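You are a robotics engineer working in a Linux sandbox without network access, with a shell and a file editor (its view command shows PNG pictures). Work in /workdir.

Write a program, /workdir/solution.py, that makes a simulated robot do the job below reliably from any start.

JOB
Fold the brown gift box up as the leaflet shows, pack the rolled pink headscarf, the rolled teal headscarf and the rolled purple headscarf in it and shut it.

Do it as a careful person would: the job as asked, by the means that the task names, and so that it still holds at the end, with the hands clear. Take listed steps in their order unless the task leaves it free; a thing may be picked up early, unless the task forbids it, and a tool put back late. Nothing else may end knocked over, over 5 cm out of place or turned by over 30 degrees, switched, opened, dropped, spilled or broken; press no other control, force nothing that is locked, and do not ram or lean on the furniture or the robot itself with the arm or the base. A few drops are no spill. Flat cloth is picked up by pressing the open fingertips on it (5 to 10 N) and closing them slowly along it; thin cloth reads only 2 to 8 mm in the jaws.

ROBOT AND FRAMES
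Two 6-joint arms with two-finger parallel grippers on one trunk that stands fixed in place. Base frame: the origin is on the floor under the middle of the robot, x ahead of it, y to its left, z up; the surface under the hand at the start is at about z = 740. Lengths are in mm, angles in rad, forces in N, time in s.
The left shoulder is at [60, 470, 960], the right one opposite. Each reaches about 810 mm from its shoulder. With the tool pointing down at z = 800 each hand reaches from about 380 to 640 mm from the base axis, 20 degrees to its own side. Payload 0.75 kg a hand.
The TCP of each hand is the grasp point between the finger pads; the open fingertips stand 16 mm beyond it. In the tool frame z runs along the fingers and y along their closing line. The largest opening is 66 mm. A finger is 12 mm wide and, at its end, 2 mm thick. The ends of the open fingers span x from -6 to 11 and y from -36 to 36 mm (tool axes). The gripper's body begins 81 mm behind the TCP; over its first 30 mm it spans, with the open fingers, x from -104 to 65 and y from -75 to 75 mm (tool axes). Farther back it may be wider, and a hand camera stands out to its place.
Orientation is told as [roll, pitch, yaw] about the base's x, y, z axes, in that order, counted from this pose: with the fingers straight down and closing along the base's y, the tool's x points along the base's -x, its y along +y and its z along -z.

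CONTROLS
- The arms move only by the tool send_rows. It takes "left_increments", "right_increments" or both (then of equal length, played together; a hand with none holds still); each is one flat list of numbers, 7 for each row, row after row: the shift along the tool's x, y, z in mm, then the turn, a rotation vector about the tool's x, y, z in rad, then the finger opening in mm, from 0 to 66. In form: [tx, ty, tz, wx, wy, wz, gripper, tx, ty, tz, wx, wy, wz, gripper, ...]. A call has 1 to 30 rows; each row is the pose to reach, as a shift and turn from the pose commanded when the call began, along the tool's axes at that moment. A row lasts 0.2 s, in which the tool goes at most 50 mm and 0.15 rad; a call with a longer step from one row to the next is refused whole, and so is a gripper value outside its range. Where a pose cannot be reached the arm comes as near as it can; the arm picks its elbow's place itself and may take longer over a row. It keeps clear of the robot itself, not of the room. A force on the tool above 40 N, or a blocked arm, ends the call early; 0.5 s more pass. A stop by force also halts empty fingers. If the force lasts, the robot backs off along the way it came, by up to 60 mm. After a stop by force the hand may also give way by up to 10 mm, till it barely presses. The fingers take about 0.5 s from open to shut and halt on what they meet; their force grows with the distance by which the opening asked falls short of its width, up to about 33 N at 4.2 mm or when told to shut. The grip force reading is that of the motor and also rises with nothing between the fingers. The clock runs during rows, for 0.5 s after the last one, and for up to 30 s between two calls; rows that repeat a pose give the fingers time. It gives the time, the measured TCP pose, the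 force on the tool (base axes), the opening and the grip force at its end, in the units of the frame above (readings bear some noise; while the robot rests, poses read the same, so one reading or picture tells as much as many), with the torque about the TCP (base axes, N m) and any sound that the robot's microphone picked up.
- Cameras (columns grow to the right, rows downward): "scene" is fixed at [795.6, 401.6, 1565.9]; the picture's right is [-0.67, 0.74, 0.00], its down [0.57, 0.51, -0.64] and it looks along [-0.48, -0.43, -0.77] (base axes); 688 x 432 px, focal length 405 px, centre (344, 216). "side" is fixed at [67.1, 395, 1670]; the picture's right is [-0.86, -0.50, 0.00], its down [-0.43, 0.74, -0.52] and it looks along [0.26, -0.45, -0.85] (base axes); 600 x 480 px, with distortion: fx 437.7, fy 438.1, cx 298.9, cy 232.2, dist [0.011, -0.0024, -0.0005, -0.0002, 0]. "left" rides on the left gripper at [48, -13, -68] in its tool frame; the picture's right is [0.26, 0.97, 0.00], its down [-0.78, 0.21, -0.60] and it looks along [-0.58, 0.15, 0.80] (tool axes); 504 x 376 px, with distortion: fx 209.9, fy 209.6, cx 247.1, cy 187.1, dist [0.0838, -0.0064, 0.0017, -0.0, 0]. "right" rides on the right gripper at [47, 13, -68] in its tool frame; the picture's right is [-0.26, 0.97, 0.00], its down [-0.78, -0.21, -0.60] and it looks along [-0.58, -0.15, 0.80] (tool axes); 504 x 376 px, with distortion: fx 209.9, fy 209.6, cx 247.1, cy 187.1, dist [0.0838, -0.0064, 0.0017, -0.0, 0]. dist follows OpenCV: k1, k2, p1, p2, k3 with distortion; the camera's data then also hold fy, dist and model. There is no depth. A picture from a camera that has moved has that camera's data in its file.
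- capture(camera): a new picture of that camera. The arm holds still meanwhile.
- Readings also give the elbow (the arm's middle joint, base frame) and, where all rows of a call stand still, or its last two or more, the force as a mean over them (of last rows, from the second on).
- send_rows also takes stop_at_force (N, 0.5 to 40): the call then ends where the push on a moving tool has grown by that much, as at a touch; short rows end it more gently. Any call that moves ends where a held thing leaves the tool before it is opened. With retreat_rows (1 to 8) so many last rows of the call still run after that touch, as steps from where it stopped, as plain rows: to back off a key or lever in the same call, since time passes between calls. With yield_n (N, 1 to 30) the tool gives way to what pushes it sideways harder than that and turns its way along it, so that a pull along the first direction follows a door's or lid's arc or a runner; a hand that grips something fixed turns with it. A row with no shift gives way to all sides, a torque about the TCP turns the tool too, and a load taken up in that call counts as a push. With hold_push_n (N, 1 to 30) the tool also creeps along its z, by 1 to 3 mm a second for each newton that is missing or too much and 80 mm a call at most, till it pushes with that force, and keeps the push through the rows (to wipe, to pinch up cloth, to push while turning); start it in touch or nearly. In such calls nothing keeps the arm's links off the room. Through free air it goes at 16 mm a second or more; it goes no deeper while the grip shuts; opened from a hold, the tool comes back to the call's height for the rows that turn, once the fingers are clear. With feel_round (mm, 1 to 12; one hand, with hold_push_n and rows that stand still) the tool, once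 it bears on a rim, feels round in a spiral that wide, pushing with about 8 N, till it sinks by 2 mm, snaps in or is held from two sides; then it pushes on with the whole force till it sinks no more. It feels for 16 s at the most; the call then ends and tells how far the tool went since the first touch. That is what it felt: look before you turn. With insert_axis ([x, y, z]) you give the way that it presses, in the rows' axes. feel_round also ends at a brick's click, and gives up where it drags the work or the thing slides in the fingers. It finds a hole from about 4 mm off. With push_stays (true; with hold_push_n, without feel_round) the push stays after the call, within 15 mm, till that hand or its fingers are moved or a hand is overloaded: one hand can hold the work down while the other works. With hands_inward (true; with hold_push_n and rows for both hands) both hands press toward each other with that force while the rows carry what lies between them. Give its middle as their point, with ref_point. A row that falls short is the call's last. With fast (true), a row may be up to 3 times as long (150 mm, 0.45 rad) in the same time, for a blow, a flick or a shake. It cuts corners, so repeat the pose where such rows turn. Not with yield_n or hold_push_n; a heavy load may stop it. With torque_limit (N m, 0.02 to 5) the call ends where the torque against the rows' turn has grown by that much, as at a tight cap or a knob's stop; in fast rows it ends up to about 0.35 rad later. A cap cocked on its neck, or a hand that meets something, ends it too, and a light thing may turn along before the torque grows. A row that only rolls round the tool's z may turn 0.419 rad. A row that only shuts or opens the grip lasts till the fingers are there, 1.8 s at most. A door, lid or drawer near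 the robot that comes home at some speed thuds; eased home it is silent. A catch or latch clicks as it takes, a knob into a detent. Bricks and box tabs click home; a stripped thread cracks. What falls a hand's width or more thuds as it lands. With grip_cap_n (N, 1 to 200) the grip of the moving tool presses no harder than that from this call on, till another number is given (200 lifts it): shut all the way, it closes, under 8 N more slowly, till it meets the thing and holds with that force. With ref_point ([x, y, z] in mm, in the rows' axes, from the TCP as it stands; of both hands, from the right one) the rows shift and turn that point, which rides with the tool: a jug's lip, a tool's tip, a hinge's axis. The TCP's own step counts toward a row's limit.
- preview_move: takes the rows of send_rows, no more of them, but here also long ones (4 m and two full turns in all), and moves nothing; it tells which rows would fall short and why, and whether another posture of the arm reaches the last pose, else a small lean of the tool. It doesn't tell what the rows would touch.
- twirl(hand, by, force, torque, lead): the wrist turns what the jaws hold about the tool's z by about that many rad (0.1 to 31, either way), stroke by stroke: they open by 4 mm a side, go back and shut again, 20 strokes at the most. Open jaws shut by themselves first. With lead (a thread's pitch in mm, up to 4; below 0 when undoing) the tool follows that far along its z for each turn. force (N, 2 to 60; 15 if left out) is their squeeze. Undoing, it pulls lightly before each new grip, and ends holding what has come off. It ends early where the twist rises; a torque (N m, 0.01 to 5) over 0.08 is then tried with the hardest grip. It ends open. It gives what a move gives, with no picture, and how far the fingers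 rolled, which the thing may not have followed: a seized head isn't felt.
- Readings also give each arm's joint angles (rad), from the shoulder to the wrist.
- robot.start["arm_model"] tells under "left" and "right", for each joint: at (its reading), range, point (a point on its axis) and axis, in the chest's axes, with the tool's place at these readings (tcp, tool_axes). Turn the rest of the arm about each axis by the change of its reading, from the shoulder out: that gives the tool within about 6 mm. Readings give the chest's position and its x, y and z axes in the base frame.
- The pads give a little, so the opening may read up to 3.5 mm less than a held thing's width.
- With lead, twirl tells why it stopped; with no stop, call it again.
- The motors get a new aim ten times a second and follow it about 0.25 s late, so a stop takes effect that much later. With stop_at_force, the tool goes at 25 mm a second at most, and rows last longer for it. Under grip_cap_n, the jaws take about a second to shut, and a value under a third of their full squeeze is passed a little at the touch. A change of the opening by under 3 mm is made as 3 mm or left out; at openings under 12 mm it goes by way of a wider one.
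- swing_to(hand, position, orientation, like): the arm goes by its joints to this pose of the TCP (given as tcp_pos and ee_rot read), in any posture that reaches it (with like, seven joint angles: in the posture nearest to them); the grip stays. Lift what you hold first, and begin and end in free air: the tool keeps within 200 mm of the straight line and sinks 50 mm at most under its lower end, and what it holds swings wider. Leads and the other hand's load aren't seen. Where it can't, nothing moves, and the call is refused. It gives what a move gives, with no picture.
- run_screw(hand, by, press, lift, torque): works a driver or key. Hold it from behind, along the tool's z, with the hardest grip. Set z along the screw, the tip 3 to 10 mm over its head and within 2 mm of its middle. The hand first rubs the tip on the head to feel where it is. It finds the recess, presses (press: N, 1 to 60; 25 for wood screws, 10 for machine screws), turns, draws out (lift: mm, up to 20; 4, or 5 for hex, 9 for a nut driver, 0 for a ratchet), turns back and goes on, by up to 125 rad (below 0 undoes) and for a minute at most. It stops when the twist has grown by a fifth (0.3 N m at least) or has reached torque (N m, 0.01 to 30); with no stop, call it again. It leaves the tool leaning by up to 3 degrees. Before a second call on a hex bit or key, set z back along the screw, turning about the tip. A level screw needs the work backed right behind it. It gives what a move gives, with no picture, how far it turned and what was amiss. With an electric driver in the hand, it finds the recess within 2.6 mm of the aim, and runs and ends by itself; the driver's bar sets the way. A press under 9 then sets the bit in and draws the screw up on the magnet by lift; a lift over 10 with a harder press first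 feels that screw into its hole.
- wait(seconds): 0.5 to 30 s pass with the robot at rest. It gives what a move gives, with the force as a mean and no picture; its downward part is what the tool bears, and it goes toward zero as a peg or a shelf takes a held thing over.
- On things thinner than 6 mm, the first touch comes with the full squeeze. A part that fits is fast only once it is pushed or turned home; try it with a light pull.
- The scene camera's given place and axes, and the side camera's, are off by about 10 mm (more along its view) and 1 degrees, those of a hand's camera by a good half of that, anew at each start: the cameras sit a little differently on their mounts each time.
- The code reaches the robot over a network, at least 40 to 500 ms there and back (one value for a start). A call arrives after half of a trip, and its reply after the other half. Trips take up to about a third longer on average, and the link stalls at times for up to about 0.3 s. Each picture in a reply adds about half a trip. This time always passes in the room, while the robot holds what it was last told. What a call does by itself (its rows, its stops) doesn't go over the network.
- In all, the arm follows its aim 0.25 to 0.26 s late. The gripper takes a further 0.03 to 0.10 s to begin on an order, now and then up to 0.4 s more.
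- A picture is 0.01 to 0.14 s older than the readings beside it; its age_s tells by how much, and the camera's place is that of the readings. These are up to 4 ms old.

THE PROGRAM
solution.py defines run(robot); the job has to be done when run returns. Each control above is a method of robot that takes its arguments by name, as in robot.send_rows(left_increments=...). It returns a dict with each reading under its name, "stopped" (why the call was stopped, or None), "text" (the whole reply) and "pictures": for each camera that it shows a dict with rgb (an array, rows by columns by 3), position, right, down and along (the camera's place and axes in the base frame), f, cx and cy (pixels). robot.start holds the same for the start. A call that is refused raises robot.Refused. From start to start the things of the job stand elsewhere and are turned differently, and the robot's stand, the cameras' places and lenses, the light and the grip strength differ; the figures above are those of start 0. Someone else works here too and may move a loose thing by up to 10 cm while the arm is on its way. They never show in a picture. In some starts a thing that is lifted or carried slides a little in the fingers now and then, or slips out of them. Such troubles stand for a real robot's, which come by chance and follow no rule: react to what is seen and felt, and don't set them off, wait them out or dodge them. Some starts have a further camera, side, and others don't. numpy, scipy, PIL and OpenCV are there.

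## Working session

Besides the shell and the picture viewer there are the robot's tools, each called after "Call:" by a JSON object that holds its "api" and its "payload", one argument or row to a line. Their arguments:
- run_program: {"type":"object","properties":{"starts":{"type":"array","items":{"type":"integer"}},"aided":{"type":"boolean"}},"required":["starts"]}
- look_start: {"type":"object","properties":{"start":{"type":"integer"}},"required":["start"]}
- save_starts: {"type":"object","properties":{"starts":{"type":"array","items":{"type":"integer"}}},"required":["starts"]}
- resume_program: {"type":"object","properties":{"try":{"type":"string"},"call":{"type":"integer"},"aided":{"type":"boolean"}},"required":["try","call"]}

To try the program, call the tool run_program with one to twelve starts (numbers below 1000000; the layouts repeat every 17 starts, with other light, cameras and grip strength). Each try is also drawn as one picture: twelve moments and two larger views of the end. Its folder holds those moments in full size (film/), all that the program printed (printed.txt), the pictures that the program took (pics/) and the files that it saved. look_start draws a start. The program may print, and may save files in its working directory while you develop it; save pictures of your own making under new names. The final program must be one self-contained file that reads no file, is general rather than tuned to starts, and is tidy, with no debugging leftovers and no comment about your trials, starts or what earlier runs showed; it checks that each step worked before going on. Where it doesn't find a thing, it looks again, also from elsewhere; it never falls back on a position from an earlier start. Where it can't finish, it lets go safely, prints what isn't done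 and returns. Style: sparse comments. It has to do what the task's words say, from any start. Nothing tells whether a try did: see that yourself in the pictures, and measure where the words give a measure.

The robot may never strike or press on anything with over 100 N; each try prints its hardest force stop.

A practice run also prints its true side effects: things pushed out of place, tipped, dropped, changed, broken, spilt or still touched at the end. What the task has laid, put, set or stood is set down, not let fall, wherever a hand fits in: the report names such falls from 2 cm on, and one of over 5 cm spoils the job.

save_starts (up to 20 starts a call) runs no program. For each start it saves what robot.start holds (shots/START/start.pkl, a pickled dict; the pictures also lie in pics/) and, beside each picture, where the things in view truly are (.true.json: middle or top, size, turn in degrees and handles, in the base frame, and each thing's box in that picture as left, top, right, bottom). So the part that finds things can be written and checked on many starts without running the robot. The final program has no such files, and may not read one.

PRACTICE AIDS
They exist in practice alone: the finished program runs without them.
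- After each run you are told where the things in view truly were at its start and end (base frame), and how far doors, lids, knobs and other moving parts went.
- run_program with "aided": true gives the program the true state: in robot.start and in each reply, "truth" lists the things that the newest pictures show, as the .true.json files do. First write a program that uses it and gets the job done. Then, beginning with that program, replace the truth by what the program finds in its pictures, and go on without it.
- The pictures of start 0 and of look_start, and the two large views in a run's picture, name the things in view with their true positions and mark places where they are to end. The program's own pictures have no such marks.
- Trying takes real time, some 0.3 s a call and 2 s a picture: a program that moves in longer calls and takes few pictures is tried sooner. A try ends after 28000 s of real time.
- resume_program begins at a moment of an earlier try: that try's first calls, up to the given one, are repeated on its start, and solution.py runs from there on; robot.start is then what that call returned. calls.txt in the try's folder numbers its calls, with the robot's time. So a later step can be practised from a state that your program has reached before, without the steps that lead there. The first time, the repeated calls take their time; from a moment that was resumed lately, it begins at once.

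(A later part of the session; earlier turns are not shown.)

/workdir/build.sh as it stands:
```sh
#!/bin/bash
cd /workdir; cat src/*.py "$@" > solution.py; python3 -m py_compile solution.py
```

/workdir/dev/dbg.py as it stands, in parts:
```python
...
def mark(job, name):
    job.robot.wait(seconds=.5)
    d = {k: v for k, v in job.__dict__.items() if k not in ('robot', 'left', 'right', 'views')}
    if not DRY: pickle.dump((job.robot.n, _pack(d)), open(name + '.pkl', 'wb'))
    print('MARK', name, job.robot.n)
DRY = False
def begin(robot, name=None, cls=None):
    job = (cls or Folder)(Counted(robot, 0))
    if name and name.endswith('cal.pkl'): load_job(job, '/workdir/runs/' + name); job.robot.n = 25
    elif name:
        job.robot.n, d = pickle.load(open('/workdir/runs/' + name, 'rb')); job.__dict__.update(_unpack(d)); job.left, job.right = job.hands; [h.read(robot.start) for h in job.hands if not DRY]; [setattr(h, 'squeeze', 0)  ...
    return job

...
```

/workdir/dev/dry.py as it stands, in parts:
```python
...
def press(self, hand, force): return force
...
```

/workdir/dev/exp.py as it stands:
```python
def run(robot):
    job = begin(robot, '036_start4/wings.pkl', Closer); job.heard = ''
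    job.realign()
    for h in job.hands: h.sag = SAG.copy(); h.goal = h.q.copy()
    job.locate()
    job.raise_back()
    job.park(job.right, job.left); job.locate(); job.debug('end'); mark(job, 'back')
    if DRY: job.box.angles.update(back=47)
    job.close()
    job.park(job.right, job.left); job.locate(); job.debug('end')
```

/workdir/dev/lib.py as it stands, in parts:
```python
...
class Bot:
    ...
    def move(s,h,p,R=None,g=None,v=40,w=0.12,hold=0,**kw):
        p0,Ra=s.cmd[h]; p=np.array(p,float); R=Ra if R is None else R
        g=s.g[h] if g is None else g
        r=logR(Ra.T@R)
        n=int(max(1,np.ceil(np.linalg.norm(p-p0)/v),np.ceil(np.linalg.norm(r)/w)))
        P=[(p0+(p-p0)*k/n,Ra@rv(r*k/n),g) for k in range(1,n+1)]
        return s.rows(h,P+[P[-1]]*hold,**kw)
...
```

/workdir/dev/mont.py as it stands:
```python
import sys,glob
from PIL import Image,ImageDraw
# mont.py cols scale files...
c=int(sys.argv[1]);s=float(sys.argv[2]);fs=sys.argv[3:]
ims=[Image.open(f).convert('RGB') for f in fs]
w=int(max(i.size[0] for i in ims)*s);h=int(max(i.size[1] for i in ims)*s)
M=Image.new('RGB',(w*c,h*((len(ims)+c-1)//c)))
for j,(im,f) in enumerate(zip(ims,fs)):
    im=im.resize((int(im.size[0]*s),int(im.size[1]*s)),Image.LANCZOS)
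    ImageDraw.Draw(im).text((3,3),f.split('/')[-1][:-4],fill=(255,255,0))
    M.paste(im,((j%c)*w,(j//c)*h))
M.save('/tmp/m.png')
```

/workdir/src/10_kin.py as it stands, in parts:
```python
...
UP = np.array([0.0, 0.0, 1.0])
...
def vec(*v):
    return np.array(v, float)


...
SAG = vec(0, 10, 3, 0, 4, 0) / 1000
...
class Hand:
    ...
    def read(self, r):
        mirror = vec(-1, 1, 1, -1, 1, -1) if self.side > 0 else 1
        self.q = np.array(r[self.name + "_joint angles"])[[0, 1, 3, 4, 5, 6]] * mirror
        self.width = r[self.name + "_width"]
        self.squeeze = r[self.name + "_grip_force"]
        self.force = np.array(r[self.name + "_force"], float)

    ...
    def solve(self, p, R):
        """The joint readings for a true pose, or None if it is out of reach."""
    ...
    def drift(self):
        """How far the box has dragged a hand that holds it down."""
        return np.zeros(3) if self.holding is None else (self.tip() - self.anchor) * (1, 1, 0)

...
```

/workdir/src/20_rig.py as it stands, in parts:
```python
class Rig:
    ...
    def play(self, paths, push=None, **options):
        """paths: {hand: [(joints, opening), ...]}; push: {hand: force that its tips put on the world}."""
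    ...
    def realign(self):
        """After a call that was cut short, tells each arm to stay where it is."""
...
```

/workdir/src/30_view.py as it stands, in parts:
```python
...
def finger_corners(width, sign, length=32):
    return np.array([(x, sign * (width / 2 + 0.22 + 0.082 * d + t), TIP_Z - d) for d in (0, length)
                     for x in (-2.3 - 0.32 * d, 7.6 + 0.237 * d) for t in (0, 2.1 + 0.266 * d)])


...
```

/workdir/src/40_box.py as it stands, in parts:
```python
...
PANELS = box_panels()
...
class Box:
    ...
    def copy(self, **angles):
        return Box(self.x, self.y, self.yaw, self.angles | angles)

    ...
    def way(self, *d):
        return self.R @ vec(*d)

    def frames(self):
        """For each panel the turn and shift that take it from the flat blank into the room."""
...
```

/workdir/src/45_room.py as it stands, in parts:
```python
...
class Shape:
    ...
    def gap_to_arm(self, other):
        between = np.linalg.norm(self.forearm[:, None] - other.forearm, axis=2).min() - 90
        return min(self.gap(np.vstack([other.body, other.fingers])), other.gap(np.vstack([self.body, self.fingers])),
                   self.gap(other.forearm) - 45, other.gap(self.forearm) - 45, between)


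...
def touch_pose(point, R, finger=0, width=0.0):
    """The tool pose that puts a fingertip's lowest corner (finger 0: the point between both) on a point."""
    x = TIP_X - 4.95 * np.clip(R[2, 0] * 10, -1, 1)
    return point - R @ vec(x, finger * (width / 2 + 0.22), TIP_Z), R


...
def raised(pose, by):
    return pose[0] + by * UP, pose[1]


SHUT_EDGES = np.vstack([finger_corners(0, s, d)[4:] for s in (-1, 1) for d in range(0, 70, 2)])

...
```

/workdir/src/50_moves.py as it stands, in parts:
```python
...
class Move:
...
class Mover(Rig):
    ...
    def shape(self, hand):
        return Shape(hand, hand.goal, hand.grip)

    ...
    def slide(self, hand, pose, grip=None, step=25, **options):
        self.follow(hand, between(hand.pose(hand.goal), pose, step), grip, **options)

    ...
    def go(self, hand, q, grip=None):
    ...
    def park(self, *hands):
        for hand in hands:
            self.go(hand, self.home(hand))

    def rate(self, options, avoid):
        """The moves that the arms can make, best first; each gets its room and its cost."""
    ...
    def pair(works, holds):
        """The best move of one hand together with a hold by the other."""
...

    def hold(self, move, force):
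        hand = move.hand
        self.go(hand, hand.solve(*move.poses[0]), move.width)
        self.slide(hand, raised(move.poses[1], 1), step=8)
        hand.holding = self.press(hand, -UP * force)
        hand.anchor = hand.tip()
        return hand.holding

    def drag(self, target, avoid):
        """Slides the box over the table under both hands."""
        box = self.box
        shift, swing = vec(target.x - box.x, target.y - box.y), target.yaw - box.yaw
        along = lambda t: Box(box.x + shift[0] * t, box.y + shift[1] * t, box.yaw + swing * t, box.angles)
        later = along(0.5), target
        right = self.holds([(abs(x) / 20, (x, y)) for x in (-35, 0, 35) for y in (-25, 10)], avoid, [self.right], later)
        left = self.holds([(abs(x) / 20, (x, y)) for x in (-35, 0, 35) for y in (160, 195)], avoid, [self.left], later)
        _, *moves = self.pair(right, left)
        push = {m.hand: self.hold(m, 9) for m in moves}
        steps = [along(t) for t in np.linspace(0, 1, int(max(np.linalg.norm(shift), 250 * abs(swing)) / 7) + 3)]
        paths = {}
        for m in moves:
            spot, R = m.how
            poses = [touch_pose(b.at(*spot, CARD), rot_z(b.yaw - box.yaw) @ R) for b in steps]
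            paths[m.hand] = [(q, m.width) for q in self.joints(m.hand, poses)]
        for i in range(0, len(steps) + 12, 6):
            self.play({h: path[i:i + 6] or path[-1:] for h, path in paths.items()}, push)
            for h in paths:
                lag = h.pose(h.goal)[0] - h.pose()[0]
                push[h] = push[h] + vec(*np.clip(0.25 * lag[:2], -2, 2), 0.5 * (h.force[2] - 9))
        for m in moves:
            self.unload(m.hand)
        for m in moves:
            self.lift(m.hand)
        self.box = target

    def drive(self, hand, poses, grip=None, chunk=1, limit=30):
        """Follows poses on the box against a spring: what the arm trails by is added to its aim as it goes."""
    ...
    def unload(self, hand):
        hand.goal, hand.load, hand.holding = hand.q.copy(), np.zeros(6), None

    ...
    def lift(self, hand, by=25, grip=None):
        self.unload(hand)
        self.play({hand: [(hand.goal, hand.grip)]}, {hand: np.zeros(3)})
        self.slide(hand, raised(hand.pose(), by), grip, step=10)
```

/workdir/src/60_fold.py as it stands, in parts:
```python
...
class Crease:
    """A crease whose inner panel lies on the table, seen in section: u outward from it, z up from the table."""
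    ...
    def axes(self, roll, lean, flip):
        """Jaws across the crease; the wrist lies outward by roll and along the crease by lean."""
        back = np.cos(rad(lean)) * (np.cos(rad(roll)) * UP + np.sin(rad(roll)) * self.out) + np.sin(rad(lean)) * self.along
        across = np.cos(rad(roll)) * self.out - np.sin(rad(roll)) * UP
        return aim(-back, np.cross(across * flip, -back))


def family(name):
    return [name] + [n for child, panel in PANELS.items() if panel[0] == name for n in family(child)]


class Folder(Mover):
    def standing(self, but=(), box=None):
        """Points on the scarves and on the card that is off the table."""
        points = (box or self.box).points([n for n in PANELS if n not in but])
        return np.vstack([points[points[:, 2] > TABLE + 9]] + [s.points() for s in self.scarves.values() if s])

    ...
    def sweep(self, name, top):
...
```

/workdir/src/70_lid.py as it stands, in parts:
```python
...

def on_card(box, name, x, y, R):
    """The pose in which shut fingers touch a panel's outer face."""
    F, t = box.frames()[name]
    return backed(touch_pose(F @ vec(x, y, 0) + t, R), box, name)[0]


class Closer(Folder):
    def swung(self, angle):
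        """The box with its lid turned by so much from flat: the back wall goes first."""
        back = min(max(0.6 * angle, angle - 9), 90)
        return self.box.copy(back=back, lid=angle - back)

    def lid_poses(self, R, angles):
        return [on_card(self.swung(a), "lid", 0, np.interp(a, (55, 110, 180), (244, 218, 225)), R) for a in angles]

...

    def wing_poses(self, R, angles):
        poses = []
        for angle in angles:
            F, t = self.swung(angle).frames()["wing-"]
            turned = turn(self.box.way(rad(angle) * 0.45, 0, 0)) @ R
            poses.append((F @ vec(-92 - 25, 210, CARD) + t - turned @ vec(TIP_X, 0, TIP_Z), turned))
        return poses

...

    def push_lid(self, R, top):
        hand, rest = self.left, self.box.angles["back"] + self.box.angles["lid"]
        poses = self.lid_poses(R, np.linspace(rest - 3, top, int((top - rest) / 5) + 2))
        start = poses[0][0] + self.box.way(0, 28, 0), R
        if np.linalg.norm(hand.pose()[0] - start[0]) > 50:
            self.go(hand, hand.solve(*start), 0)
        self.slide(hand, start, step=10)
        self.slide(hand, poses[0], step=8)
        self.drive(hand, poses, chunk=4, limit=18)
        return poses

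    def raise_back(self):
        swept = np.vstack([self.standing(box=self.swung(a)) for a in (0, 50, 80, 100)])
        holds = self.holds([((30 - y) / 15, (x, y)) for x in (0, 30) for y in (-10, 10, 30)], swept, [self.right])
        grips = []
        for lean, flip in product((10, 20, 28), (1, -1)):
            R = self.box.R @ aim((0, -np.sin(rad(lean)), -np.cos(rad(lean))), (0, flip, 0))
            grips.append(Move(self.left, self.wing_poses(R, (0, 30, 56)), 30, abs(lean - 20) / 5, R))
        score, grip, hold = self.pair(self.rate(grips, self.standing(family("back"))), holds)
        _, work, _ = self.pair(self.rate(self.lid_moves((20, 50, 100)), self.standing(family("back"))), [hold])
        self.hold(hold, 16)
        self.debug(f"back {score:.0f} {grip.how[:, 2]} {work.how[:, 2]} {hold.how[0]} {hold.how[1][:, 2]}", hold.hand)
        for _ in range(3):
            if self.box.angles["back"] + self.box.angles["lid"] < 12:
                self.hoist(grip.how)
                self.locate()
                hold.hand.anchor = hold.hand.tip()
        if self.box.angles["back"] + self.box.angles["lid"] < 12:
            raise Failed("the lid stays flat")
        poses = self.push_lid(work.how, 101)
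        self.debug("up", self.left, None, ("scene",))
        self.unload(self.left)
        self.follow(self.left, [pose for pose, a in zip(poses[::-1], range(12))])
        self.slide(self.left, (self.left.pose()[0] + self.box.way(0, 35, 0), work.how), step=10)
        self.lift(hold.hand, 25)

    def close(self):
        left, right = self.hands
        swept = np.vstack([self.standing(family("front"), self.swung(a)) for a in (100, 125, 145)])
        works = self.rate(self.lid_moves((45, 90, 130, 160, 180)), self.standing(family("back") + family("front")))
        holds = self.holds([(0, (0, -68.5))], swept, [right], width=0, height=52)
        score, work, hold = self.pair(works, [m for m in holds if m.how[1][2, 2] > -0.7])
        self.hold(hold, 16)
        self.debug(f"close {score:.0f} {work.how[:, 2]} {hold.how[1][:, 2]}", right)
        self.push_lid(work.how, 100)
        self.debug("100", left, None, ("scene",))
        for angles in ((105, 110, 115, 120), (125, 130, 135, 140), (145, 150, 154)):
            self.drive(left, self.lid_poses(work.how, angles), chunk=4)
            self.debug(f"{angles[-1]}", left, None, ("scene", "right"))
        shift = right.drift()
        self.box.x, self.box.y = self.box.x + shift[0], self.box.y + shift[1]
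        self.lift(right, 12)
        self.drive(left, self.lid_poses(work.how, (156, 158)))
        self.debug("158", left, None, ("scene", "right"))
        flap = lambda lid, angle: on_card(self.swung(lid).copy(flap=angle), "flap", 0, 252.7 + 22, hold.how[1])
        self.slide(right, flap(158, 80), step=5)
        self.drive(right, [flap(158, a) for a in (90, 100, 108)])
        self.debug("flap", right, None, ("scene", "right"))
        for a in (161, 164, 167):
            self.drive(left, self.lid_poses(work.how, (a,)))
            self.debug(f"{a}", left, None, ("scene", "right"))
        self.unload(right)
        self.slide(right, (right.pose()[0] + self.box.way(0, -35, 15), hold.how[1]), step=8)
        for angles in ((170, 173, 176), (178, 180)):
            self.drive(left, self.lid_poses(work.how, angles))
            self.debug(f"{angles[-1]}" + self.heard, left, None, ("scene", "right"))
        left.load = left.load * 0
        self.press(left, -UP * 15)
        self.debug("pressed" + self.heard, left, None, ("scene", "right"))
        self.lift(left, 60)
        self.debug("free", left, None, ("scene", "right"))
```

```bash
cd /workdir && python3 - <<'E'
s=open('src/45_room.py').read()
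a=s.index('SHUT_EDGES')
s=s[:a]+'''FINGER_EDGES = np.vstack([finger_corners(0, s, d)[4:] for s in (-1, 1) for d in range(0, 70, 2)])


def backed(pose, box, name, width=0.0):
    """Backs the fingers off a panel's outer face until they just touch it; also tells how far."""
    (p, R), (F, t) = pose, box.frames()[name]
    points = (p + (FINGER_EDGES + np.sign(FINGER_EDGES) * (0, width / 2, 0)) @ R.T - t) @ F
    corners = np.array(PANELS[name][3])
    over = np.all((points[:, :2] > corners.min(0)) & (points[:, :2] < corners.max(0)), axis=1)
    depth = points[over, 2].max(initial=0)
    return (p - depth * F[:, 2], R), depth
'''
open('src/45_room.py','w').write(s)
s=open('src/70_lid.py').read()
s=s.replace('''def on_card(box, name, x, y, R):
    """The pose in which shut fingers touch a panel's outer face."""
    F, t = box.frames()[name]
    return backed(touch_pose(F @ vec(x, y, 0) + t, R), box, name)[0]''','''def on_card(box, name, x, y, R, finger=0, width=0.0):
    """The pose in which a fingertip touches a panel's outer face."""
    F, t = box.frames()[name]
    return backed(touch_pose(F @ vec(x, y, 0) + t, R, finger, width), box, name, width)[0]''')
a=s.index('    def lid_poses'); b=s.index('    def wing_poses')
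s=s[:a]+'''    def lid_poses(self, lean, flip, angles):
        """One finger pushes the lid over; at the last the other one backs the back wall."""
        crease, poses = Crease(self.box, "back"), []
        widths = np.interp(angles, (105, 140), (6, 64))
        for angle, width in zip(angles, widths):
            R = crease.axes(np.interp(angle, (30, 100, 140, 180), (55, 48, 47, 8)), lean, flip)
            reach = np.interp(angle, (50, 95, 140, 180), (124, 110, 57, 61.5))
            poses.append(on_card(self.swung(angle), "lid", 0, 119.5 + reach, R, -flip, width))
        return poses, widths

    def lid_moves(self, angles):
        return [Move(self.left, *self.lid_poses(*how, angles), abs(how[0]) / 4, how) for how in product((0, 10, -10, -20), (1, -1))]

'''+s[b:]
a=s.index('    def push_lid'); b=s.index('    def raise_back')
s=s[:a]+'''    def push_lid(self, how, top):
        hand, rest = self.left, self.box.angles["back"] + self.box.angles["lid"]
        poses, widths = self.lid_poses(*how, np.linspace(rest - 3, top, int((top - rest) / 5) + 2))
        start = poses[0][0] + self.box.way(0, 28, 0), poses[0][1]
        self.go(hand, hand.solve(*start), widths[0])
        self.slide(hand, poses[0], step=8)
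        self.drive(hand, poses, widths, chunk=4, limit=18)
        return poses

'''+s[b:]
s=s.replace("{work.how[:, 2]} {hold.how[0]}","{work.how} {hold.how[0]}").replace("self.box.way(0, 35, 0), work.how), step=10)","self.box.way(0, 35, 0), self.left.pose()[1]), step=10)")
a=s.index('    def close')
s=s[:a]+'''    def close(self):
        left, right = self.hands
        swept = np.vstack([self.standing(family("front"), self.swung(a)) for a in (100, 125, 140)])
        works = self.rate(self.lid_moves((45, 90, 130, 155, 168)), self.standing(family("back") + family("front")))
        holds = self.holds([(0, (0, -68.5))], swept, [right], width=0, height=52)
        score, work, hold = self.pair(works, [m for m in holds if m.how[1][2, 2] > -0.7])
        R = hold.how[1]
        self.hold(hold, 20)
        self.debug(f"close {score:.0f} {work.how} {R[:, 2]}", right)
        self.push_lid(work.how, 100)
        self.debug("100", left, None, ("scene",))
        for angles in ((105, 110, 115, 120), (125, 130, 135, 140)):
            self.drive(left, *self.lid_poses(*work.how, angles), chunk=4)
            self.debug(f"{angles[-1]}", left, None, ("scene", "right"))
        shift = right.drift()
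        self.box.x, self.box.y = self.box.x + shift[0], self.box.y + shift[1]
        rest = self.box.angles["flap"]
        flap = lambda lid, angle: on_card(self.swung(lid).copy(flap=angle), "flap", 0, 252.7 + 24, R)
        self.lift(right, 8)
        self.slide(right, (right.pose()[0] + self.box.way(0, -45, 35), R), step=10)
        self.drive(left, *self.lid_poses(*work.how, (145, 150, 155)), chunk=3)
        self.debug("155", left, None, ("scene", "right"))
        self.slide(right, (flap(155, rest)[0] + self.box.way(0, -25, 15), R), step=10)
        self.slide(right, flap(155, rest), step=6)
        for lid, angle in [(155, a) for a in np.linspace(rest + 10, 102, 5)] + [(158, 102), (161, 102), (164, 102), (167, 100)]:
            goals = {left: self.lid_poses(*work.how, (lid,))[0][0], right: flap(lid, angle)}
            force = self.box.way(0, 6 * (angle - rest) / (102 - rest), 0)
            for _ in range(3):
                self.play({h: [(h.solve(*pose), h.grip)] for h, pose in goals.items()}, {left: -force, right: force})
                for h in self.hands:
                    miss = self.miss(h)
                    h.load = h.load + 0.6 * (h.goal - h.q) * np.clip(miss - 1.5, 0, 10) / (miss + 1e-6)
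                if max(map(self.miss, self.hands)) < 3:
                    break
            self.debug(f"{lid} {angle:.0f} m{self.miss(left):.1f} {self.miss(right):.1f} L{left.force}", right, None, ("scene", "right"))
        self.unload(right)
        self.unload(left)
        self.play({h: [(h.goal, h.grip)] for h in self.hands}, {left: -UP * 4, right: np.zeros(3)})
        self.slide(right, (right.pose()[0] + self.box.way(0, -30, 15), R), step=8)
        self.debug("off", left, None, ("scene", "right"))
        pose = on_card(self.swung(167), "lid", 0, 240, R)
        self.slide(right, raised(pose, 15), step=10)
        self.drive(right, [on_card(self.swung(a), "lid", 0, 240, R) for a in (167, 171, 175, 178, 180)], chunk=2)
        right.load = right.load * 0
        self.press(right, -UP * 12)
        self.debug("pressed" + self.heard, right, None, ("scene", "right"))
        self.unload(left)
        self.slide(left, (left.pose()[0] + self.box.way(0, 20, 50), left.pose()[1]), step=8)
        self.debug("left off" + self.heard, right, None, ("scene", "right"))
        self.lift(right, 60)
        self.debug("free", left, None, ("scene", "right"))
'''
open('src/70_lid.py','w').write(s)
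open('dev/exp.py','w').write('''def run(robot):
    job = begin(robot, '035_start4/rolled.pkl', Closer); job.heard = ''
    job.realign()
    for h in job.hands: h.sag = SAG.copy()
    job.locate()
    job.drag(Box(385, -60, 0, job.box.angles), job.standing())
    for name in ('wing+', 'wing-'):
        job.locate(); job.sweep(name, 176)
    job.park(job.right, job.left); job.locate(); mark(job, 'wings')
    job.sweep('flap', 98)
    job.park(job.right, job.left); job.locate()
    job.raise_back()
    job.park(job.right, job.left); job.locate(); job.debug('end'); mark(job, 'back')
    if DRY: job.box.angles.update(back=37)
    job.close()
    job.park(job.right, job.left); job.locate(); job.debug('end')
''')
E
./build.sh dev/dbg.py dev/exp.py && python3 dev/dry.py | cut -c1-100 | grep -v "^1[56]\|poked\|^top"
```

```text
Traceback (most recent call last):
  File "/workdir/dev/dry.py", line 26, in <module>
    S['run'](Fake())
    ~~~~~~~~^^^^^^^^
  File "/workdir/solution.py", line 1389, in run
    job.drag(Box(385, -60, 0, job.box.angles), job.standing())
    ~~~~~~~~^^^^^^^^^^^^^^^^^^^^^^^^^^^^^^^^^^^^^^^^^^^^^^^^^^
  File "/workdir/solution.py", line 795, in drag
    _, *moves = self.pair(right, left)
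                ~~~~~~~~~^^^^^^^^^^^^^
  File "/workdir/solution.py", line 766, in pair
    raise Failed("no room for both hands")
<run_path>.Failed: no room for both hands
```

```bash
cd /workdir && python3 - <<'E'
s=open('dev/exp.py').read()
s=s.replace("    job.drag(","    if DRY: job.box.angles.update({'front': 90, 'top': 82, 'inner': 98, 'side+': 90, 'side-': 90, 'front ear+': 90, 'front ear-': 90})\n    job.drag(")
open('dev/exp.py','w').write(s)
s=open('src/50_moves.py').read()
s=s.replace("for x in (-35, 0, 35) for y in (-25, 10)], avoid, [self.right]","for x in (-35, 0, 35) for y in (-15, 15)], avoid, [self.right]")
open('src/50_moves.py','w').write(s)
E
./build.sh dev/dbg.py dev/exp.py && python3 dev/dry.py | cut -c1-100 | grep -v "^1[56]\|poked\|^top"
```

```text
sweep wing+ left [-18. -15.  -1.  40.  20.  40.] 8 w36.0/36 g0 F[0. 0. 0.] None None  {}
sweep wing- right [  0. -38.   1.  66.   6.  12.] 3 w36.0/36 g0 F[0. 0. 0.] None None  {}
MARK wings 564
sweep flap left [ 0.  0.  1. 40. 20. 12.] 13 w36.0/36 g0 F[0. 0. 0.] None None  {}
back 10 [ 0.  -0.3 -0.9] (0, 1) (0, 10) [-0.   0.6 -0.8] w36.0/36 g0 F[0. 0. 0.] None None  {}
gripped w1.0/1 g0 F[0. 0. 0.] d[0. 0.] H[0. 0. 0.] None None  {}
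hoisted w1.0/1 g0 F[0. 0. 0.] d[-14.2 -14.9] H[0. 0. 0.] None None  {}
up w6.0/6 g0 F[0. 0. 0.] d[0. 0.] H[0. 0. 0.] None None  {}
end None None  {}
MARK back 618
close 10 (0, 1) [-0.   0.7 -0.7] w0.0/0 g0 F[0. 0. 0.] None None  {}
100 w6.0/6 g0 F[0. 0. 0.] d[-15.9 -13.5] H[0. 0. 0.] None None  {}
120 w30.9/31 g0 F[0. 0. 0.] d[-15.9 -13.5] H[0. 0. 0.] None None  {}
140 w64.0/64 g0 F[0. 0. 0.] d[-15.9 -13.5] H[0. 0. 0.] None None  {}
off w64.0/64 g0 F[0. 0. 0.] None None  {}
pressed w0.0/0 g0 F[0. 0. 0.] None None  {}
left off w0.0/0 g0 F[0. 0. 0.] None None  {}
free w64.0/64 g0 F[0. 0. 0.] None None  {}
end None None  {}
```

```bash
cd /workdir && sed -i 's/Box(385, -60/Box(385, -90/' dev/exp.py && ./build.sh dev/dbg.py dev/exp.py && python3 dev/dry.py | cut -c1-100 | grep "sweep\|^back\|^close"
```

```text
sweep wing+ left [  0. -28.   1.  40.  20.  40.] 8 w36.0/36 g0 F[0. 0. 0.] None None  {}
sweep wing- left [ 0. 38. -1. 66.  6. 12.] 4 w36.0/36 g0 F[0. 0. 0.] None None  {}
sweep flap left [ 0.  0.  1. 40. 20. 12.] 13 w36.0/36 g0 F[0. 0. 0.] None None  {}
back 10 [ 0.  -0.3 -0.9] (0, 1) (0, 10) [-0.   0.6 -0.8] w36.0/36 g0 F[0. 0. 0.] None None  {}
close 10 (0, 1) [-0.   0.7 -0.7] w0.0/0 g0 F[0. 0. 0.] None None  {}
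```

Call:
{"api": "resume_program", "payload": {
  "try": "035_start4",
  "call": 499,
  "aided": true
}}

```text
start 4: the program crashed; ended at 611 s after 31 calls; force stops 0; side effects: none; picture: runs/040_start4/film.png
truly, at the start (base frame, mm): brown gift box middle [401.0, -42.0, 741.0], turned 0.0 degrees; rolled pink headscarf middle [529.0, 325.0, 752.0], turned 117.0 degrees; brown gift box inside top [401.0, -40.0, 743.0], turned 0.0 degrees; rolled teal headscarf middle [333.0, -296.0, 752.0], turned -114.0 degrees; rolled purple headscarf middle [509.0, -291.0, 752.0], turned -111.0 degrees; brown gift box left back ear middle [280.0, 53.0, 741.0], turned to 0.0 degrees (shut 90.0, open 0.0); brown gift box left lid wing middle [290.0, 147.0, 741.0], turned to 0.0 degrees (shut 90.0, open 0.0); brown gift box inner wall middle [401.0, -192.0, 741.0], turned to -0.0 degrees (shut 90.0, open 0.0); brown gift box wall top middle [401.0, -165.0, 741.0], turned to -0.0 degrees (shut 90.0, open 0.0); brown gift box left side middle [280.0, -42.0, 741.0], turned to 0.0 degrees (shut 90.0, open 0.0); brown gift box front wall middle [401.0, -137.0, 741.0], turned to -0.0 degrees (shut 90.0, open 0.0); brown gift box back wall middle [401.0, 54.0, 741.0], turned to -0.0 degrees (shut 90.0, open 0.0); brown gift box left front ear middle [281.0, -139.0, 741.0], turned to -0.0 degrees (shut 90.0, open 0.0); brown gift box lid middle [400.0, 145.0, 741.0], turned to -0.0 degrees (shut 90.0, open 0.0); brown gift box lid flap middle [400.0, 231.0, 741.0], turned to 0.0 degrees (shut 90.0, open 0.0); brown gift box right front ear middle [522.0, -139.0, 741.0], turned to -0.0 degrees (shut 90.0, open 0.0)
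truly, at the end (base frame, mm): brown gift box middle [380.0, -76.0, 742.0], turned 1.0 degrees; rolled pink headscarf middle [529.0, 325.0, 752.0], turned 117.0 degrees; brown gift box inside top [380.0, -74.0, 743.0], turned 1.0 degrees; rolled teal headscarf middle [333.0, -296.0, 752.0], turned -114.0 degrees; rolled purple headscarf middle [509.0, -291.0, 752.0], turned -111.0 degrees; brown gift box lid middle [379.0, 110.0, 742.0], turned to -0.0 degrees (shut 90.0, open 0.0); brown gift box lid flap middle [378.0, 196.0, 742.0], turned to 0.0 degrees (shut 90.0, open 0.0); brown gift box left lid wing middle [268.0, 112.0, 742.0], turned to 0.1 degrees (shut 90.0, open 0.0); brown gift box right lid wing middle [489.0, 114.0, 742.0], turned to 0.1 degrees (shut 90.0, open 0.0); brown gift box back wall middle [379.0, 20.0, 742.0], turned to -0.0 degrees (shut 90.0, open 0.0); brown gift box left back ear middle [310.0, -6.0, 766.0], turned to 83.9 degrees (shut 90.0, open 0.0); brown gift box right back ear middle [449.0, -3.0, 765.0], turned to 82.1 degrees (shut 90.0, open 0.0); brown gift box left side middle [284.0, -77.0, 766.0], turned to 89.6 degrees (shut 90.0, open 0.0); brown gift box right side middle [477.0, -75.0, 766.0], turned to 90.4 degrees (shut 90.0, open 0.0); brown gift box inner wall middle [381.0, -141.0, 767.0], turned to 98.1 degrees (shut 90.0, open 0.0); brown gift box wall top middle [381.0, -145.0, 790.0], turned to 80.9 degrees (shut 90.0, open 0.0)
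truly, parts that move: brown gift box left back ear turns from 90 (shut) to 0 (open) degrees: 0 at the start, 0 to 83.9 on the way, 83.9 at the end; brown gift box left lid wing turns from 90 (shut) to 0 (open) degrees: 0 at the start, 0 to 0.1 on the way, 0.1 at the end; brown gift box inner wall turns from 90 (shut) to 0 (open) degrees: -0 at the start, -0 to 98.1 on the way, 98.1 at the end; brown gift box wall top turns from 90 (shut) to 0 (open) degrees: -0 at the start, -0 to 80.9 on the way, 80.9 at the end; brown gift box left side turns from 90 (shut) to 0 (open) degrees: 0 at the start, 0 to 89.6 on the way, 89.6 at the end; brown gift box front wall turns from 90 (shut) to 0 (open) degrees: -0 at the start, -0 to 89.5 on the way, 89.5 at the end; brown gift box back wall turns from 90 (shut) to 0 (open) degrees: -0 at the start, -0 to 0.1 on the way, -0 at the end; brown gift box left front ear turns from 90 (shut) to 0 (open) degrees: -0 at the start, -0 to -0 on the way, -0 at the end
  TROUBLE ['right hand out of reach, approached as far as the arm can: row 3 (row 3: the arm would meet the other arm; short by 4.0 mm and 0.0 rad)', 'stops so far: 1']
Traceback (most recent call last):
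  File "solution.py", line 1392, in run
    job.locate(); job.sweep(name, 176)
                  ~~~~~~~~~^^^^^^^^^^^
  File "solution.py", line 948, in sweep
    self.hold(hold, 24)
    ~~~~~~~~~^^^^^^^^^^
  File "solution.py", line 782, in hold
    self.slide(hand, raised(move.poses[1], 1), step=8)
    ~~~~~~~~~~^^^^^^^^^^^^^^^^^^^^^^^^^^^^^^^^^^^^^^^^
  File "solution.py", line 682, in slide
    self.follow(hand, between(hand.pose(hand.goal), pose, step), grip, **options)
    ~~~~~~~~~~~^^^^^^^^^^^^^^^^^^^^^^^^^^^^^^^^^^^^^^^^^^^^^^^^^^^^^^^^^^^^^^^^^^
  File "solution.py", line 679, in follow
    self.play(paths, pushes, **options)
    ~~~~~~~~~^^^^^^^^^^^^^^^^^^^^^^^^^^
  File "solution.py", line 190, in play
    self.stream({h: list(zip(aims[h], [grip for _, grip in paths[h]])) for h in paths}, options)
    ~~~~~~~~~~~^^^^^^^^^^^^^^^^^^^^^^^^^^^^^^^^^^^^^^^^^^^^^^^^^^^^^^^^^^^^^^^^^^^^^^^^^^^^^^^^^
  File "solution.py", line 229, in stream
    raise Failed(reply["stopped"] or "a pose was out of reach")
<run_path>.Failed: a pose was out of reach
```

```bash
cd /workdir && python3 - <<'E'
s=open('src/50_moves.py').read()
s=s.replace('''        hand = move.hand
        self.go(hand, hand.solve(*move.poses[0]), move.width)
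''','''        hand = move.hand
        self.make_room(move)
        self.go(hand, hand.solve(*move.poses[0]), move.width)
''')
s=s.replace('''    def hold(self, move, force):''','''    def make_room(self, move):
        other = self.other(move.hand)
        if other.holding is None and min(s.gap_to_arm(self.shape(other)) for s in move.shapes) < 30:
            self.park(other)

    def hold(self, move, force):''')
open('src/50_moves.py','w').write(s)
s=open('src/60_fold.py').read()
s=s.replace('''        hand = move.hand
        self.go(hand, hand.solve(*move.poses[0]), 44)''','''        hand = move.hand
        self.make_room(move)
        self.go(hand, hand.solve(*move.poses[0]), 44)''')
open('src/60_fold.py','w').write(s)
E
sed -i 's/Box(385, -90/Box(389, -104/' dev/exp.py; ./build.sh dev/dbg.py dev/exp.py && python3 dev/dry.py | cut -c1-100 | grep "sweep\|^back\|^close"
```

```text
sweep wing+ left [  0. -28.  -1.  66.  20.  12.] 7 w36.0/36 g0 F[0. 0. 0.] None None  {}
sweep wing- left [18. 38. -1. 66.  6. 12.] 4 w36.0/36 g0 F[0. 0. 0.] None None  {}
sweep flap left [ 0.  0.  1. 40. 20. 12.] 13 w36.0/36 g0 F[0. 0. 0.] None None  {}
back 10 [ 0.  -0.3 -0.9] (0, 1) (0, 10) [-0.   0.6 -0.8] w36.0/36 g0 F[0. 0. 0.] None None  {}
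close 10 (0, 1) [-0.   0.7 -0.7] w0.0/0 g0 F[0. 0. 0.] None None  {}
```

Call:
{"api": "resume_program", "payload": {
  "try": "035_start4",
  "call": 499,
  "aided": true
}}

```text
start 4: the program crashed; ended at 882 s after 232 calls; force stops 1, the hardest at 41 N; side effects: scarf box lid is still touched; scarf box flap is still touched; picture: runs/041_start4/film.png
truly, at the start (base frame, mm): brown gift box middle [401.0, -42.0, 741.0], turned 0.0 degrees; rolled pink headscarf middle [529.0, 325.0, 752.0], turned 117.0 degrees; brown gift box inside top [401.0, -40.0, 743.0], turned 0.0 degrees; rolled teal headscarf middle [333.0, -296.0, 752.0], turned -114.0 degrees; rolled purple headscarf middle [509.0, -291.0, 752.0], turned -111.0 degrees; brown gift box left back ear middle [280.0, 53.0, 741.0], turned to 0.0 degrees (shut 90.0, open 0.0); brown gift box left lid wing middle [290.0, 147.0, 741.0], turned to 0.0 degrees (shut 90.0, open 0.0); brown gift box inner wall middle [401.0, -192.0, 741.0], turned to -0.0 degrees (shut 90.0, open 0.0); brown gift box wall top middle [401.0, -165.0, 741.0], turned to -0.0 degrees (shut 90.0, open 0.0); brown gift box left side middle [280.0, -42.0, 741.0], turned to 0.0 degrees (shut 90.0, open 0.0); brown gift box front wall middle [401.0, -137.0, 741.0], turned to -0.0 degrees (shut 90.0, open 0.0); brown gift box back wall middle [401.0, 54.0, 741.0], turned to -0.0 degrees (shut 90.0, open 0.0); brown gift box left front ear middle [281.0, -139.0, 741.0], turned to -0.0 degrees (shut 90.0, open 0.0); brown gift box lid middle [400.0, 145.0, 741.0], turned to -0.0 degrees (shut 90.0, open 0.0); brown gift box lid flap middle [400.0, 231.0, 741.0], turned to 0.0 degrees (shut 90.0, open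 0.0); brown gift box right front ear middle [522.0, -139.0, 741.0], turned to -0.0 degrees (shut 90.0, open 0.0)
truly, at the end (base frame, mm): brown gift box middle [388.0, -105.0, 741.0], turned 1.0 degrees; rolled pink headscarf middle [529.0, 325.0, 752.0], turned 117.0 degrees; rolled teal headscarf middle [333.0, -296.0, 752.0], turned -114.0 degrees; rolled purple headscarf middle [509.0, -291.0, 752.0], turned -111.0 degrees; brown gift box lid flap middle [388.0, -159.0, 843.0], turned to 84.6 degrees (shut 90.0, open 0.0); brown gift box lid middle [387.0, -90.0, 824.0], turned to 58.4 degrees (shut 90.0, open 0.0); brown gift box wall top middle [388.0, -174.0, 790.0], turned to 81.7 degrees (shut 90.0, open 0.0); brown gift box back wall middle [387.0, -34.0, 766.0], turned to 90.0 degrees (shut 90.0, open 0.0); brown gift box inner wall middle [388.0, -170.0, 767.0], turned to 97.4 degrees (shut 90.0, open 0.0); brown gift box front wall middle [388.0, -177.0, 766.0], turned to 89.5 degrees (shut 90.0, open 0.0); brown gift box right back ear middle [457.0, -36.0, 766.0], turned to 89.6 degrees (shut 90.0, open 0.0); brown gift box left back ear middle [317.0, -38.0, 766.0], turned to 89.6 degrees (shut 90.0, open 0.0); brown gift box right lid wing middle [480.0, -101.0, 810.0], turned to 89.2 degrees (shut 90.0, open 0.0); brown gift box left lid wing middle [296.0, -104.0, 810.0], turned to 90.1 degrees (shut 90.0, open 0.0); brown gift box right side middle [485.0, -104.0, 766.0], turned to 88.8 degrees (shut 90.0, open 0.0); brown gift box left side middle [291.0, -106.0, 766.0], turned to 89.4 degrees (shut 90.0, open 0.0)
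truly, parts that move: brown gift box left back ear turns from 90 (shut) to 0 (open) degrees: 0 at the start, 0 to 110.5 on the way, 89.6 at the end; brown gift box left lid wing turns from 90 (shut) to 0 (open) degrees: 0 at the start, 0 to 172 on the way, 90.1 at the end; brown gift box inner wall turns from 90 (shut) to 0 (open) degrees: -0 at the start, -0 to 98.1 on the way, 97.4 at the end; brown gift box wall top turns from 90 (shut) to 0 (open) degrees: -0 at the start, -0 to 81.7 on the way, 81.7 at the end; brown gift box left side turns from 90 (shut) to 0 (open) degrees: 0 at the start, 0 to 89.6 on the way, 89.4 at the end; brown gift box front wall turns from 90 (shut) to 0 (open) degrees: -0 at the start, -0 to 90.5 on the way, 89.5 at the end; brown gift box back wall turns from 90 (shut) to 0 (open) degrees: -0 at the start, -1.7 to 91.4 on the way, 90 at the end; brown gift box left front ear turns from 90 (shut) to 0 (open) degrees: -0 at the start, -0 to 89.6 on the way, 89.6 at the end
d w2.5/1 g7 F[-3.7  6.  -1.8] d[ 1.  -0.8] H[ 3.5 -1.1 14.6] [387.0, -103.0, 741.0] 1.0  {'wing-': 91.2, 'side+': 89.0, 'back': 45.8, 'lid': 7.8, 'back ear+': 85.7, 'back ear-': 86.1}
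up w7.0/6 g0 F[-3.2  4.8 -0.1] d[-0.8 -0.3] H[ 1.  -3.9 16.6] [386.0, -103.0, 741.0] 1.0  {'lid': 10.4, 'back': 90.5, 'front ear-': 89.6, 'back ear+': 90.0}
end [386.0, -103.0, 741.0] 1.0  {'wing-': 90.1, 'lid': 0.4, 'back ear-': 84.9, 'back': 36.3}
MARK back 691
close 10 (0, 1) [-0.   0.7 -0.7] w0.0/0 g21 F[ 2.7  0.5 16.7] [386.0, -103.0, 742.0] 1.0  {'back ear+': 84.0}
100 w7.0/6 g0 F[-2.   4.3  0.6] d[-0.  0.] H[ 3.3 -2.9 18.9] [386.0, -103.0, 742.0] 1.0  {'lid': 9.3, 'back': 90.5, 'back ear+': 90.0, 'back ear-': 90.0}
120 w30.8/31 g1 F[-2.1  3.   3.2] d[-0.6 -0.2] H[ 2.6 -4.  19.2] [386.0, -103.0, 741.0] 1.0  {'lid': 28.2}
140 w63.0/64 g0 F[-4.3 12.  23. ] d[0.1 0. ] H[ 3.9 -6.2 20.2] [386.0, -103.0, 741.0] 1.0  {'top': 81.7, 'lid': 40.6, 'back ear+': 108.9, 'back ear-': 108.6}
155 w62.2/64 g0 F[-0.7  4.8 32. ] [387.0, -105.0, 741.0] 1.0  {'lid': 55.3}
155 58 m12.5 0.4 L[ 0.   4.5 33.3] w0.0/0 g21 F[-2.6 -3.5  1.4] [387.0, -105.0, 741.0] 1.0  {'flap': 79.5, 'back ear+': 97.3, 'back ear-': 97.4}
  TROUBLE ['stops so far: 2, the hardest at 41 N', 'stopped in row 1 (left hand): the force on the tool passed its limit at 41 N (the readings are from after the stop); the commanded pose is now the mea']
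Traceback (most recent call last):
  File "solution.py", line 1406, in run
    job.close()
    ~~~~~~~~~^^
  File "solution.py", line 1233, in close
    self.play({h: [(h.solve(*pose), h.grip)] for h, pose in goals.items()}, {left: -force, right: force})
    ~~~~~~~~~^^^^^^^^^^^^^^^^^^^^^^^^^^^^^^^^^^^^^^^^^^^^^^^^^^^^^^^^^^^^^^^^^^^^^^^^^^^^^^^^^^^^^^^^^^^^
  File "solution.py", line 190, in play
    self.stream({h: list(zip(aims[h], [grip for _, grip in paths[h]])) for h in paths}, options)
    ~~~~~~~~~~~^^^^^^^^^^^^^^^^^^^^^^^^^^^^^^^^^^^^^^^^^^^^^^^^^^^^^^^^^^^^^^^^^^^^^^^^^^^^^^^^^
  File "solution.py", line 229, in stream
    raise Failed(reply["stopped"] or "a pose was out of reach")
<run_path>.Failed: stopped in row 1 (left hand): the force on the tool passed its limit at 41 N (the readings are from after the stop); the commanded pose is now the measured one
```

```bash
cd /workdir && cut -c1-200 runs/041_start4/printed.txt | head -15; ls runs/041_start4/pics | grep png | tail -8;  python3 dev/mont.py 2 1.0 $(ls runs/041_start4/pics/*.png | tail -6 | head -4)
```

```text
sweep wing+ left [  0. -28.  -1.  66.  20.  12.] 8 w35.6/36 g0 F[-0.3 -2.  26.7] [387.0, -102.0, 742.0] 1.0  {'lid': 1.0, 'back': -1.3}
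poked tips [-35.5  30.5  30.9  25.9] w66.1/66 g0 F[15.3  1.2  4.6] d[-0.4  1.3] H[-10.8   2.1  28.6] [387.0, -102.0, 742.0] 1.0  {'wing+': 39.9}
top tips [-58.   13.7 -29.6   7.6] w28.6/28 g0 F[2.3 1.5 5.3] d[-0.7 -0.5] H[-2.1  6.  28.2] [387.0, -102.0, 742.0] 1.0  {'wing+': 172.0}
sweep wing- left [18. 38. -1. 66.  6. 12.] 3 w35.8/36 g0 F[-1.5 -2.7 24.4] [387.0, -102.0, 742.0] 1.0  {'wing+': 89.3}
poked tips [-50.2  43.   16.   37.6] w66.1/66 g1 F[-13.5   5.7  12.7] d[ 1.1 -0.9] H[11.9  1.5 25.1] [386.0, -102.0, 742.0] 1.0  {'wing-': 71.2}
top tips [-60.6  14.4 -31.7   8.2] w29.1/28 g2 F[-5.1  5.4  8.7] d[ 1. -0.] H[ 7.4  4.7 22.1] [386.0, -102.0, 742.0] 1.0  {'wing-': 172.0}
MARK wings 611
sweep flap left [ 0.  0.  1. 40. 20. 12.] 13 w35.8/36 g0 F[ 1.2 -1.6 25.6] [386.0, -102.0, 742.0] 1.0  {'wing-': 90.1}
poked tips [-26.2  43.7  16.6  37.6] w42.8/40 g3 F[1.8 8.2 6.3] d[ 0.2 -0.6] H[ 2.4 -9.1 21.6] [386.0, -102.0, 742.0] 1.0  {'flap': 69.6}
top tips [-33.   37.2  -1.6  29.3] w31.9/32 g2 F[-3.8  6.8 -0.4] d[ 0.2 -0.1] H[ 4.3 -6.6 25.2] [386.0, -102.0, 742.0] 1.0  {'flap': 97.0}
back 10 [ 0.  -0.3 -0.9] (0, 1) (0, -10) [-0.   0.3 -0.9] w36.1/36 g0 F[0.4 1.2 9.9] [386.0, -102.0, 741.0] 1.0  {'back': 0.0}
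gripped w12.9/1 g0 F[ 0.2 -1.1 -1.5] d[ 0.8 -0.3] H[ 1.3  2.  10.1] [386.0, -102.0, 741.0] 1.0  {'flap': 48.5}
hoisted w2.5/1 g7 F[-3.7  6.  -1.8] d[ 1.  -0.8] H[ 3.5 -1.1 14.6] [387.0, -103.0, 741.0] 1.0  {'wing-': 91.2, 'side+': 89.0, 'back': 45.8, 'lid': 7.8, 'back ear+': 85.7, 'back ear-': 86.1}
up w7.0/6 g0 F[-3.2  4.8 -0.1] d[-0.8 -0.3] H[ 1.  -3.9 16.6] [386.0, -103.0, 741.0] 1.0  {'lid': 10.4, 'back': 90.5, 'front ear-': 89.6, 'back ear+': 90.0}
end [386.0, -103.0, 741.0] 1.0  {'wing-': 90.1, 'lid': 0.4, 'back ear-': 84.9, 'back': 36.3}
759_scene.png
760_right.png
764_scene.png
765_right.png
772_scene.png
773_right.png
779_scene.png
780_right.png
```

View /tmp/m.png

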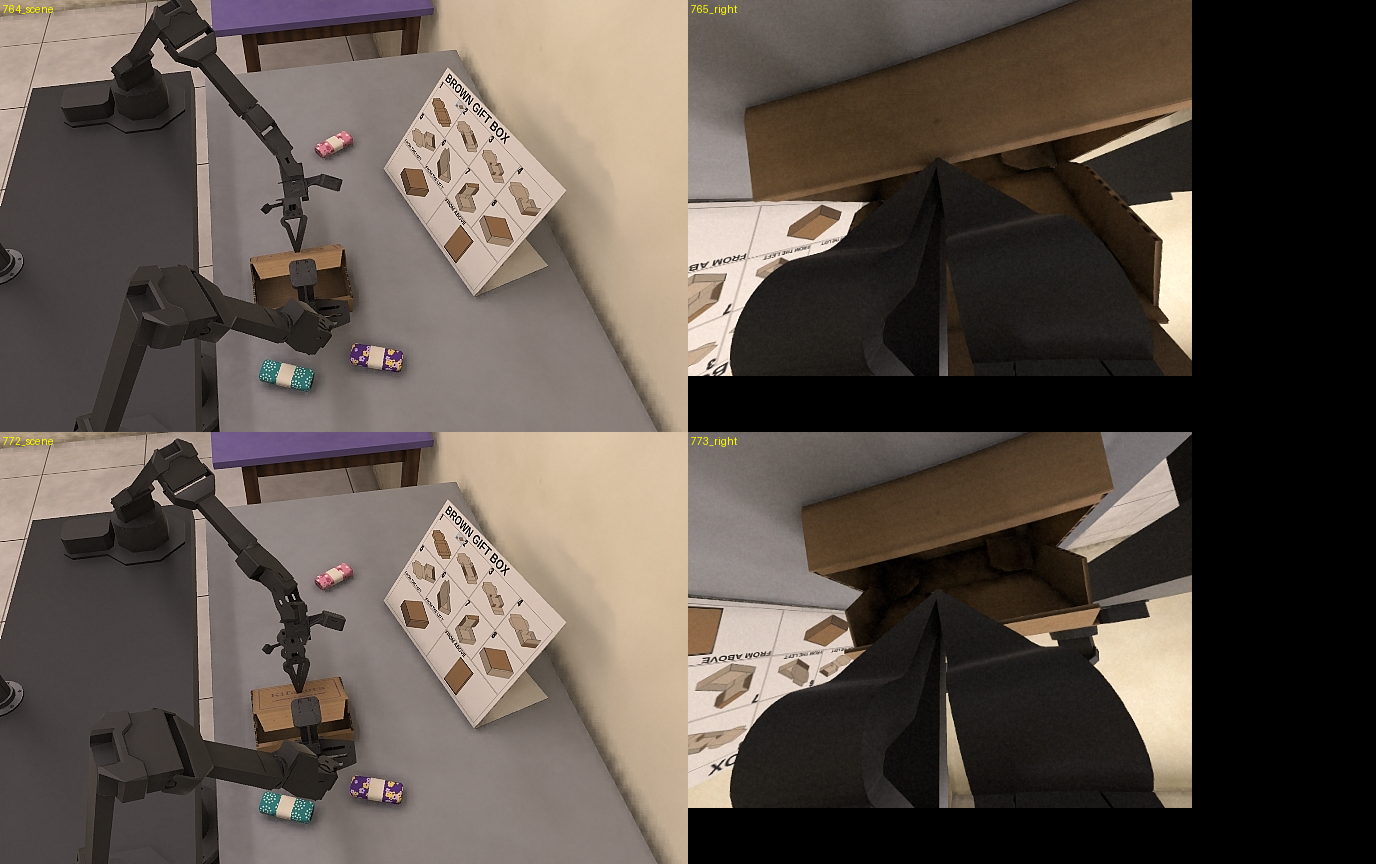

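```bash
cd /workdir; python3 - <<'E'
s=open('src/70_lid.py').read()
s=s.replace("widths = np.interp(angles, (105, 140), (6, 64))","widths = np.interp(angles, (100, 120, 148, 155), (6, 66, 66, 52.5))")
s=s.replace("np.interp(angle, (30, 100, 140, 180), (55, 48, 47, 8))","np.interp(angle, (30, 100, 140, 155, 180), (55, 48, 35, 33, 9))")
s=s.replace("np.interp(angle, (50, 95, 140, 180), (124, 110, 57, 61.5))","np.interp(angle, (50, 95, 125, 140), (124, 110, 62, 48))")
s=s.replace("self.lid_poses(*work.how, angles), chunk=4)","self.lid_poses(*work.how, angles), chunk=4, limit=12)").replace("(145, 150, 155)), chunk=3)","(145, 148, 151, 155)), chunk=4, limit=12)")
s=s.replace("if max(map(self.miss, self.hands)) < 3:","if max(map(self.miss, self.hands)) < 3 or max(np.linalg.norm(h.force) for h in self.hands) > 14:")
open('src/70_lid.py','w').write(s)
open('dev/exp.py','w').write('''def run(robot):
    job = begin(robot, '041_start4/back.pkl', Closer); job.heard = ''
    if DRY: job.box.angles.update(back=37)
    job.close()
    job.park(job.right, job.left); job.locate(); job.debug('end')
''')
E
./build.sh dev/dbg.py dev/exp.py && python3 dev/dry.py | cut -c1-100 | grep "^close\|^end"
```

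```text
close 10 (0, 1) [-0.   0.7 -0.7] w0.0/0 g0 F[0. 0. 0.] None None  {}
end None None  {}
```

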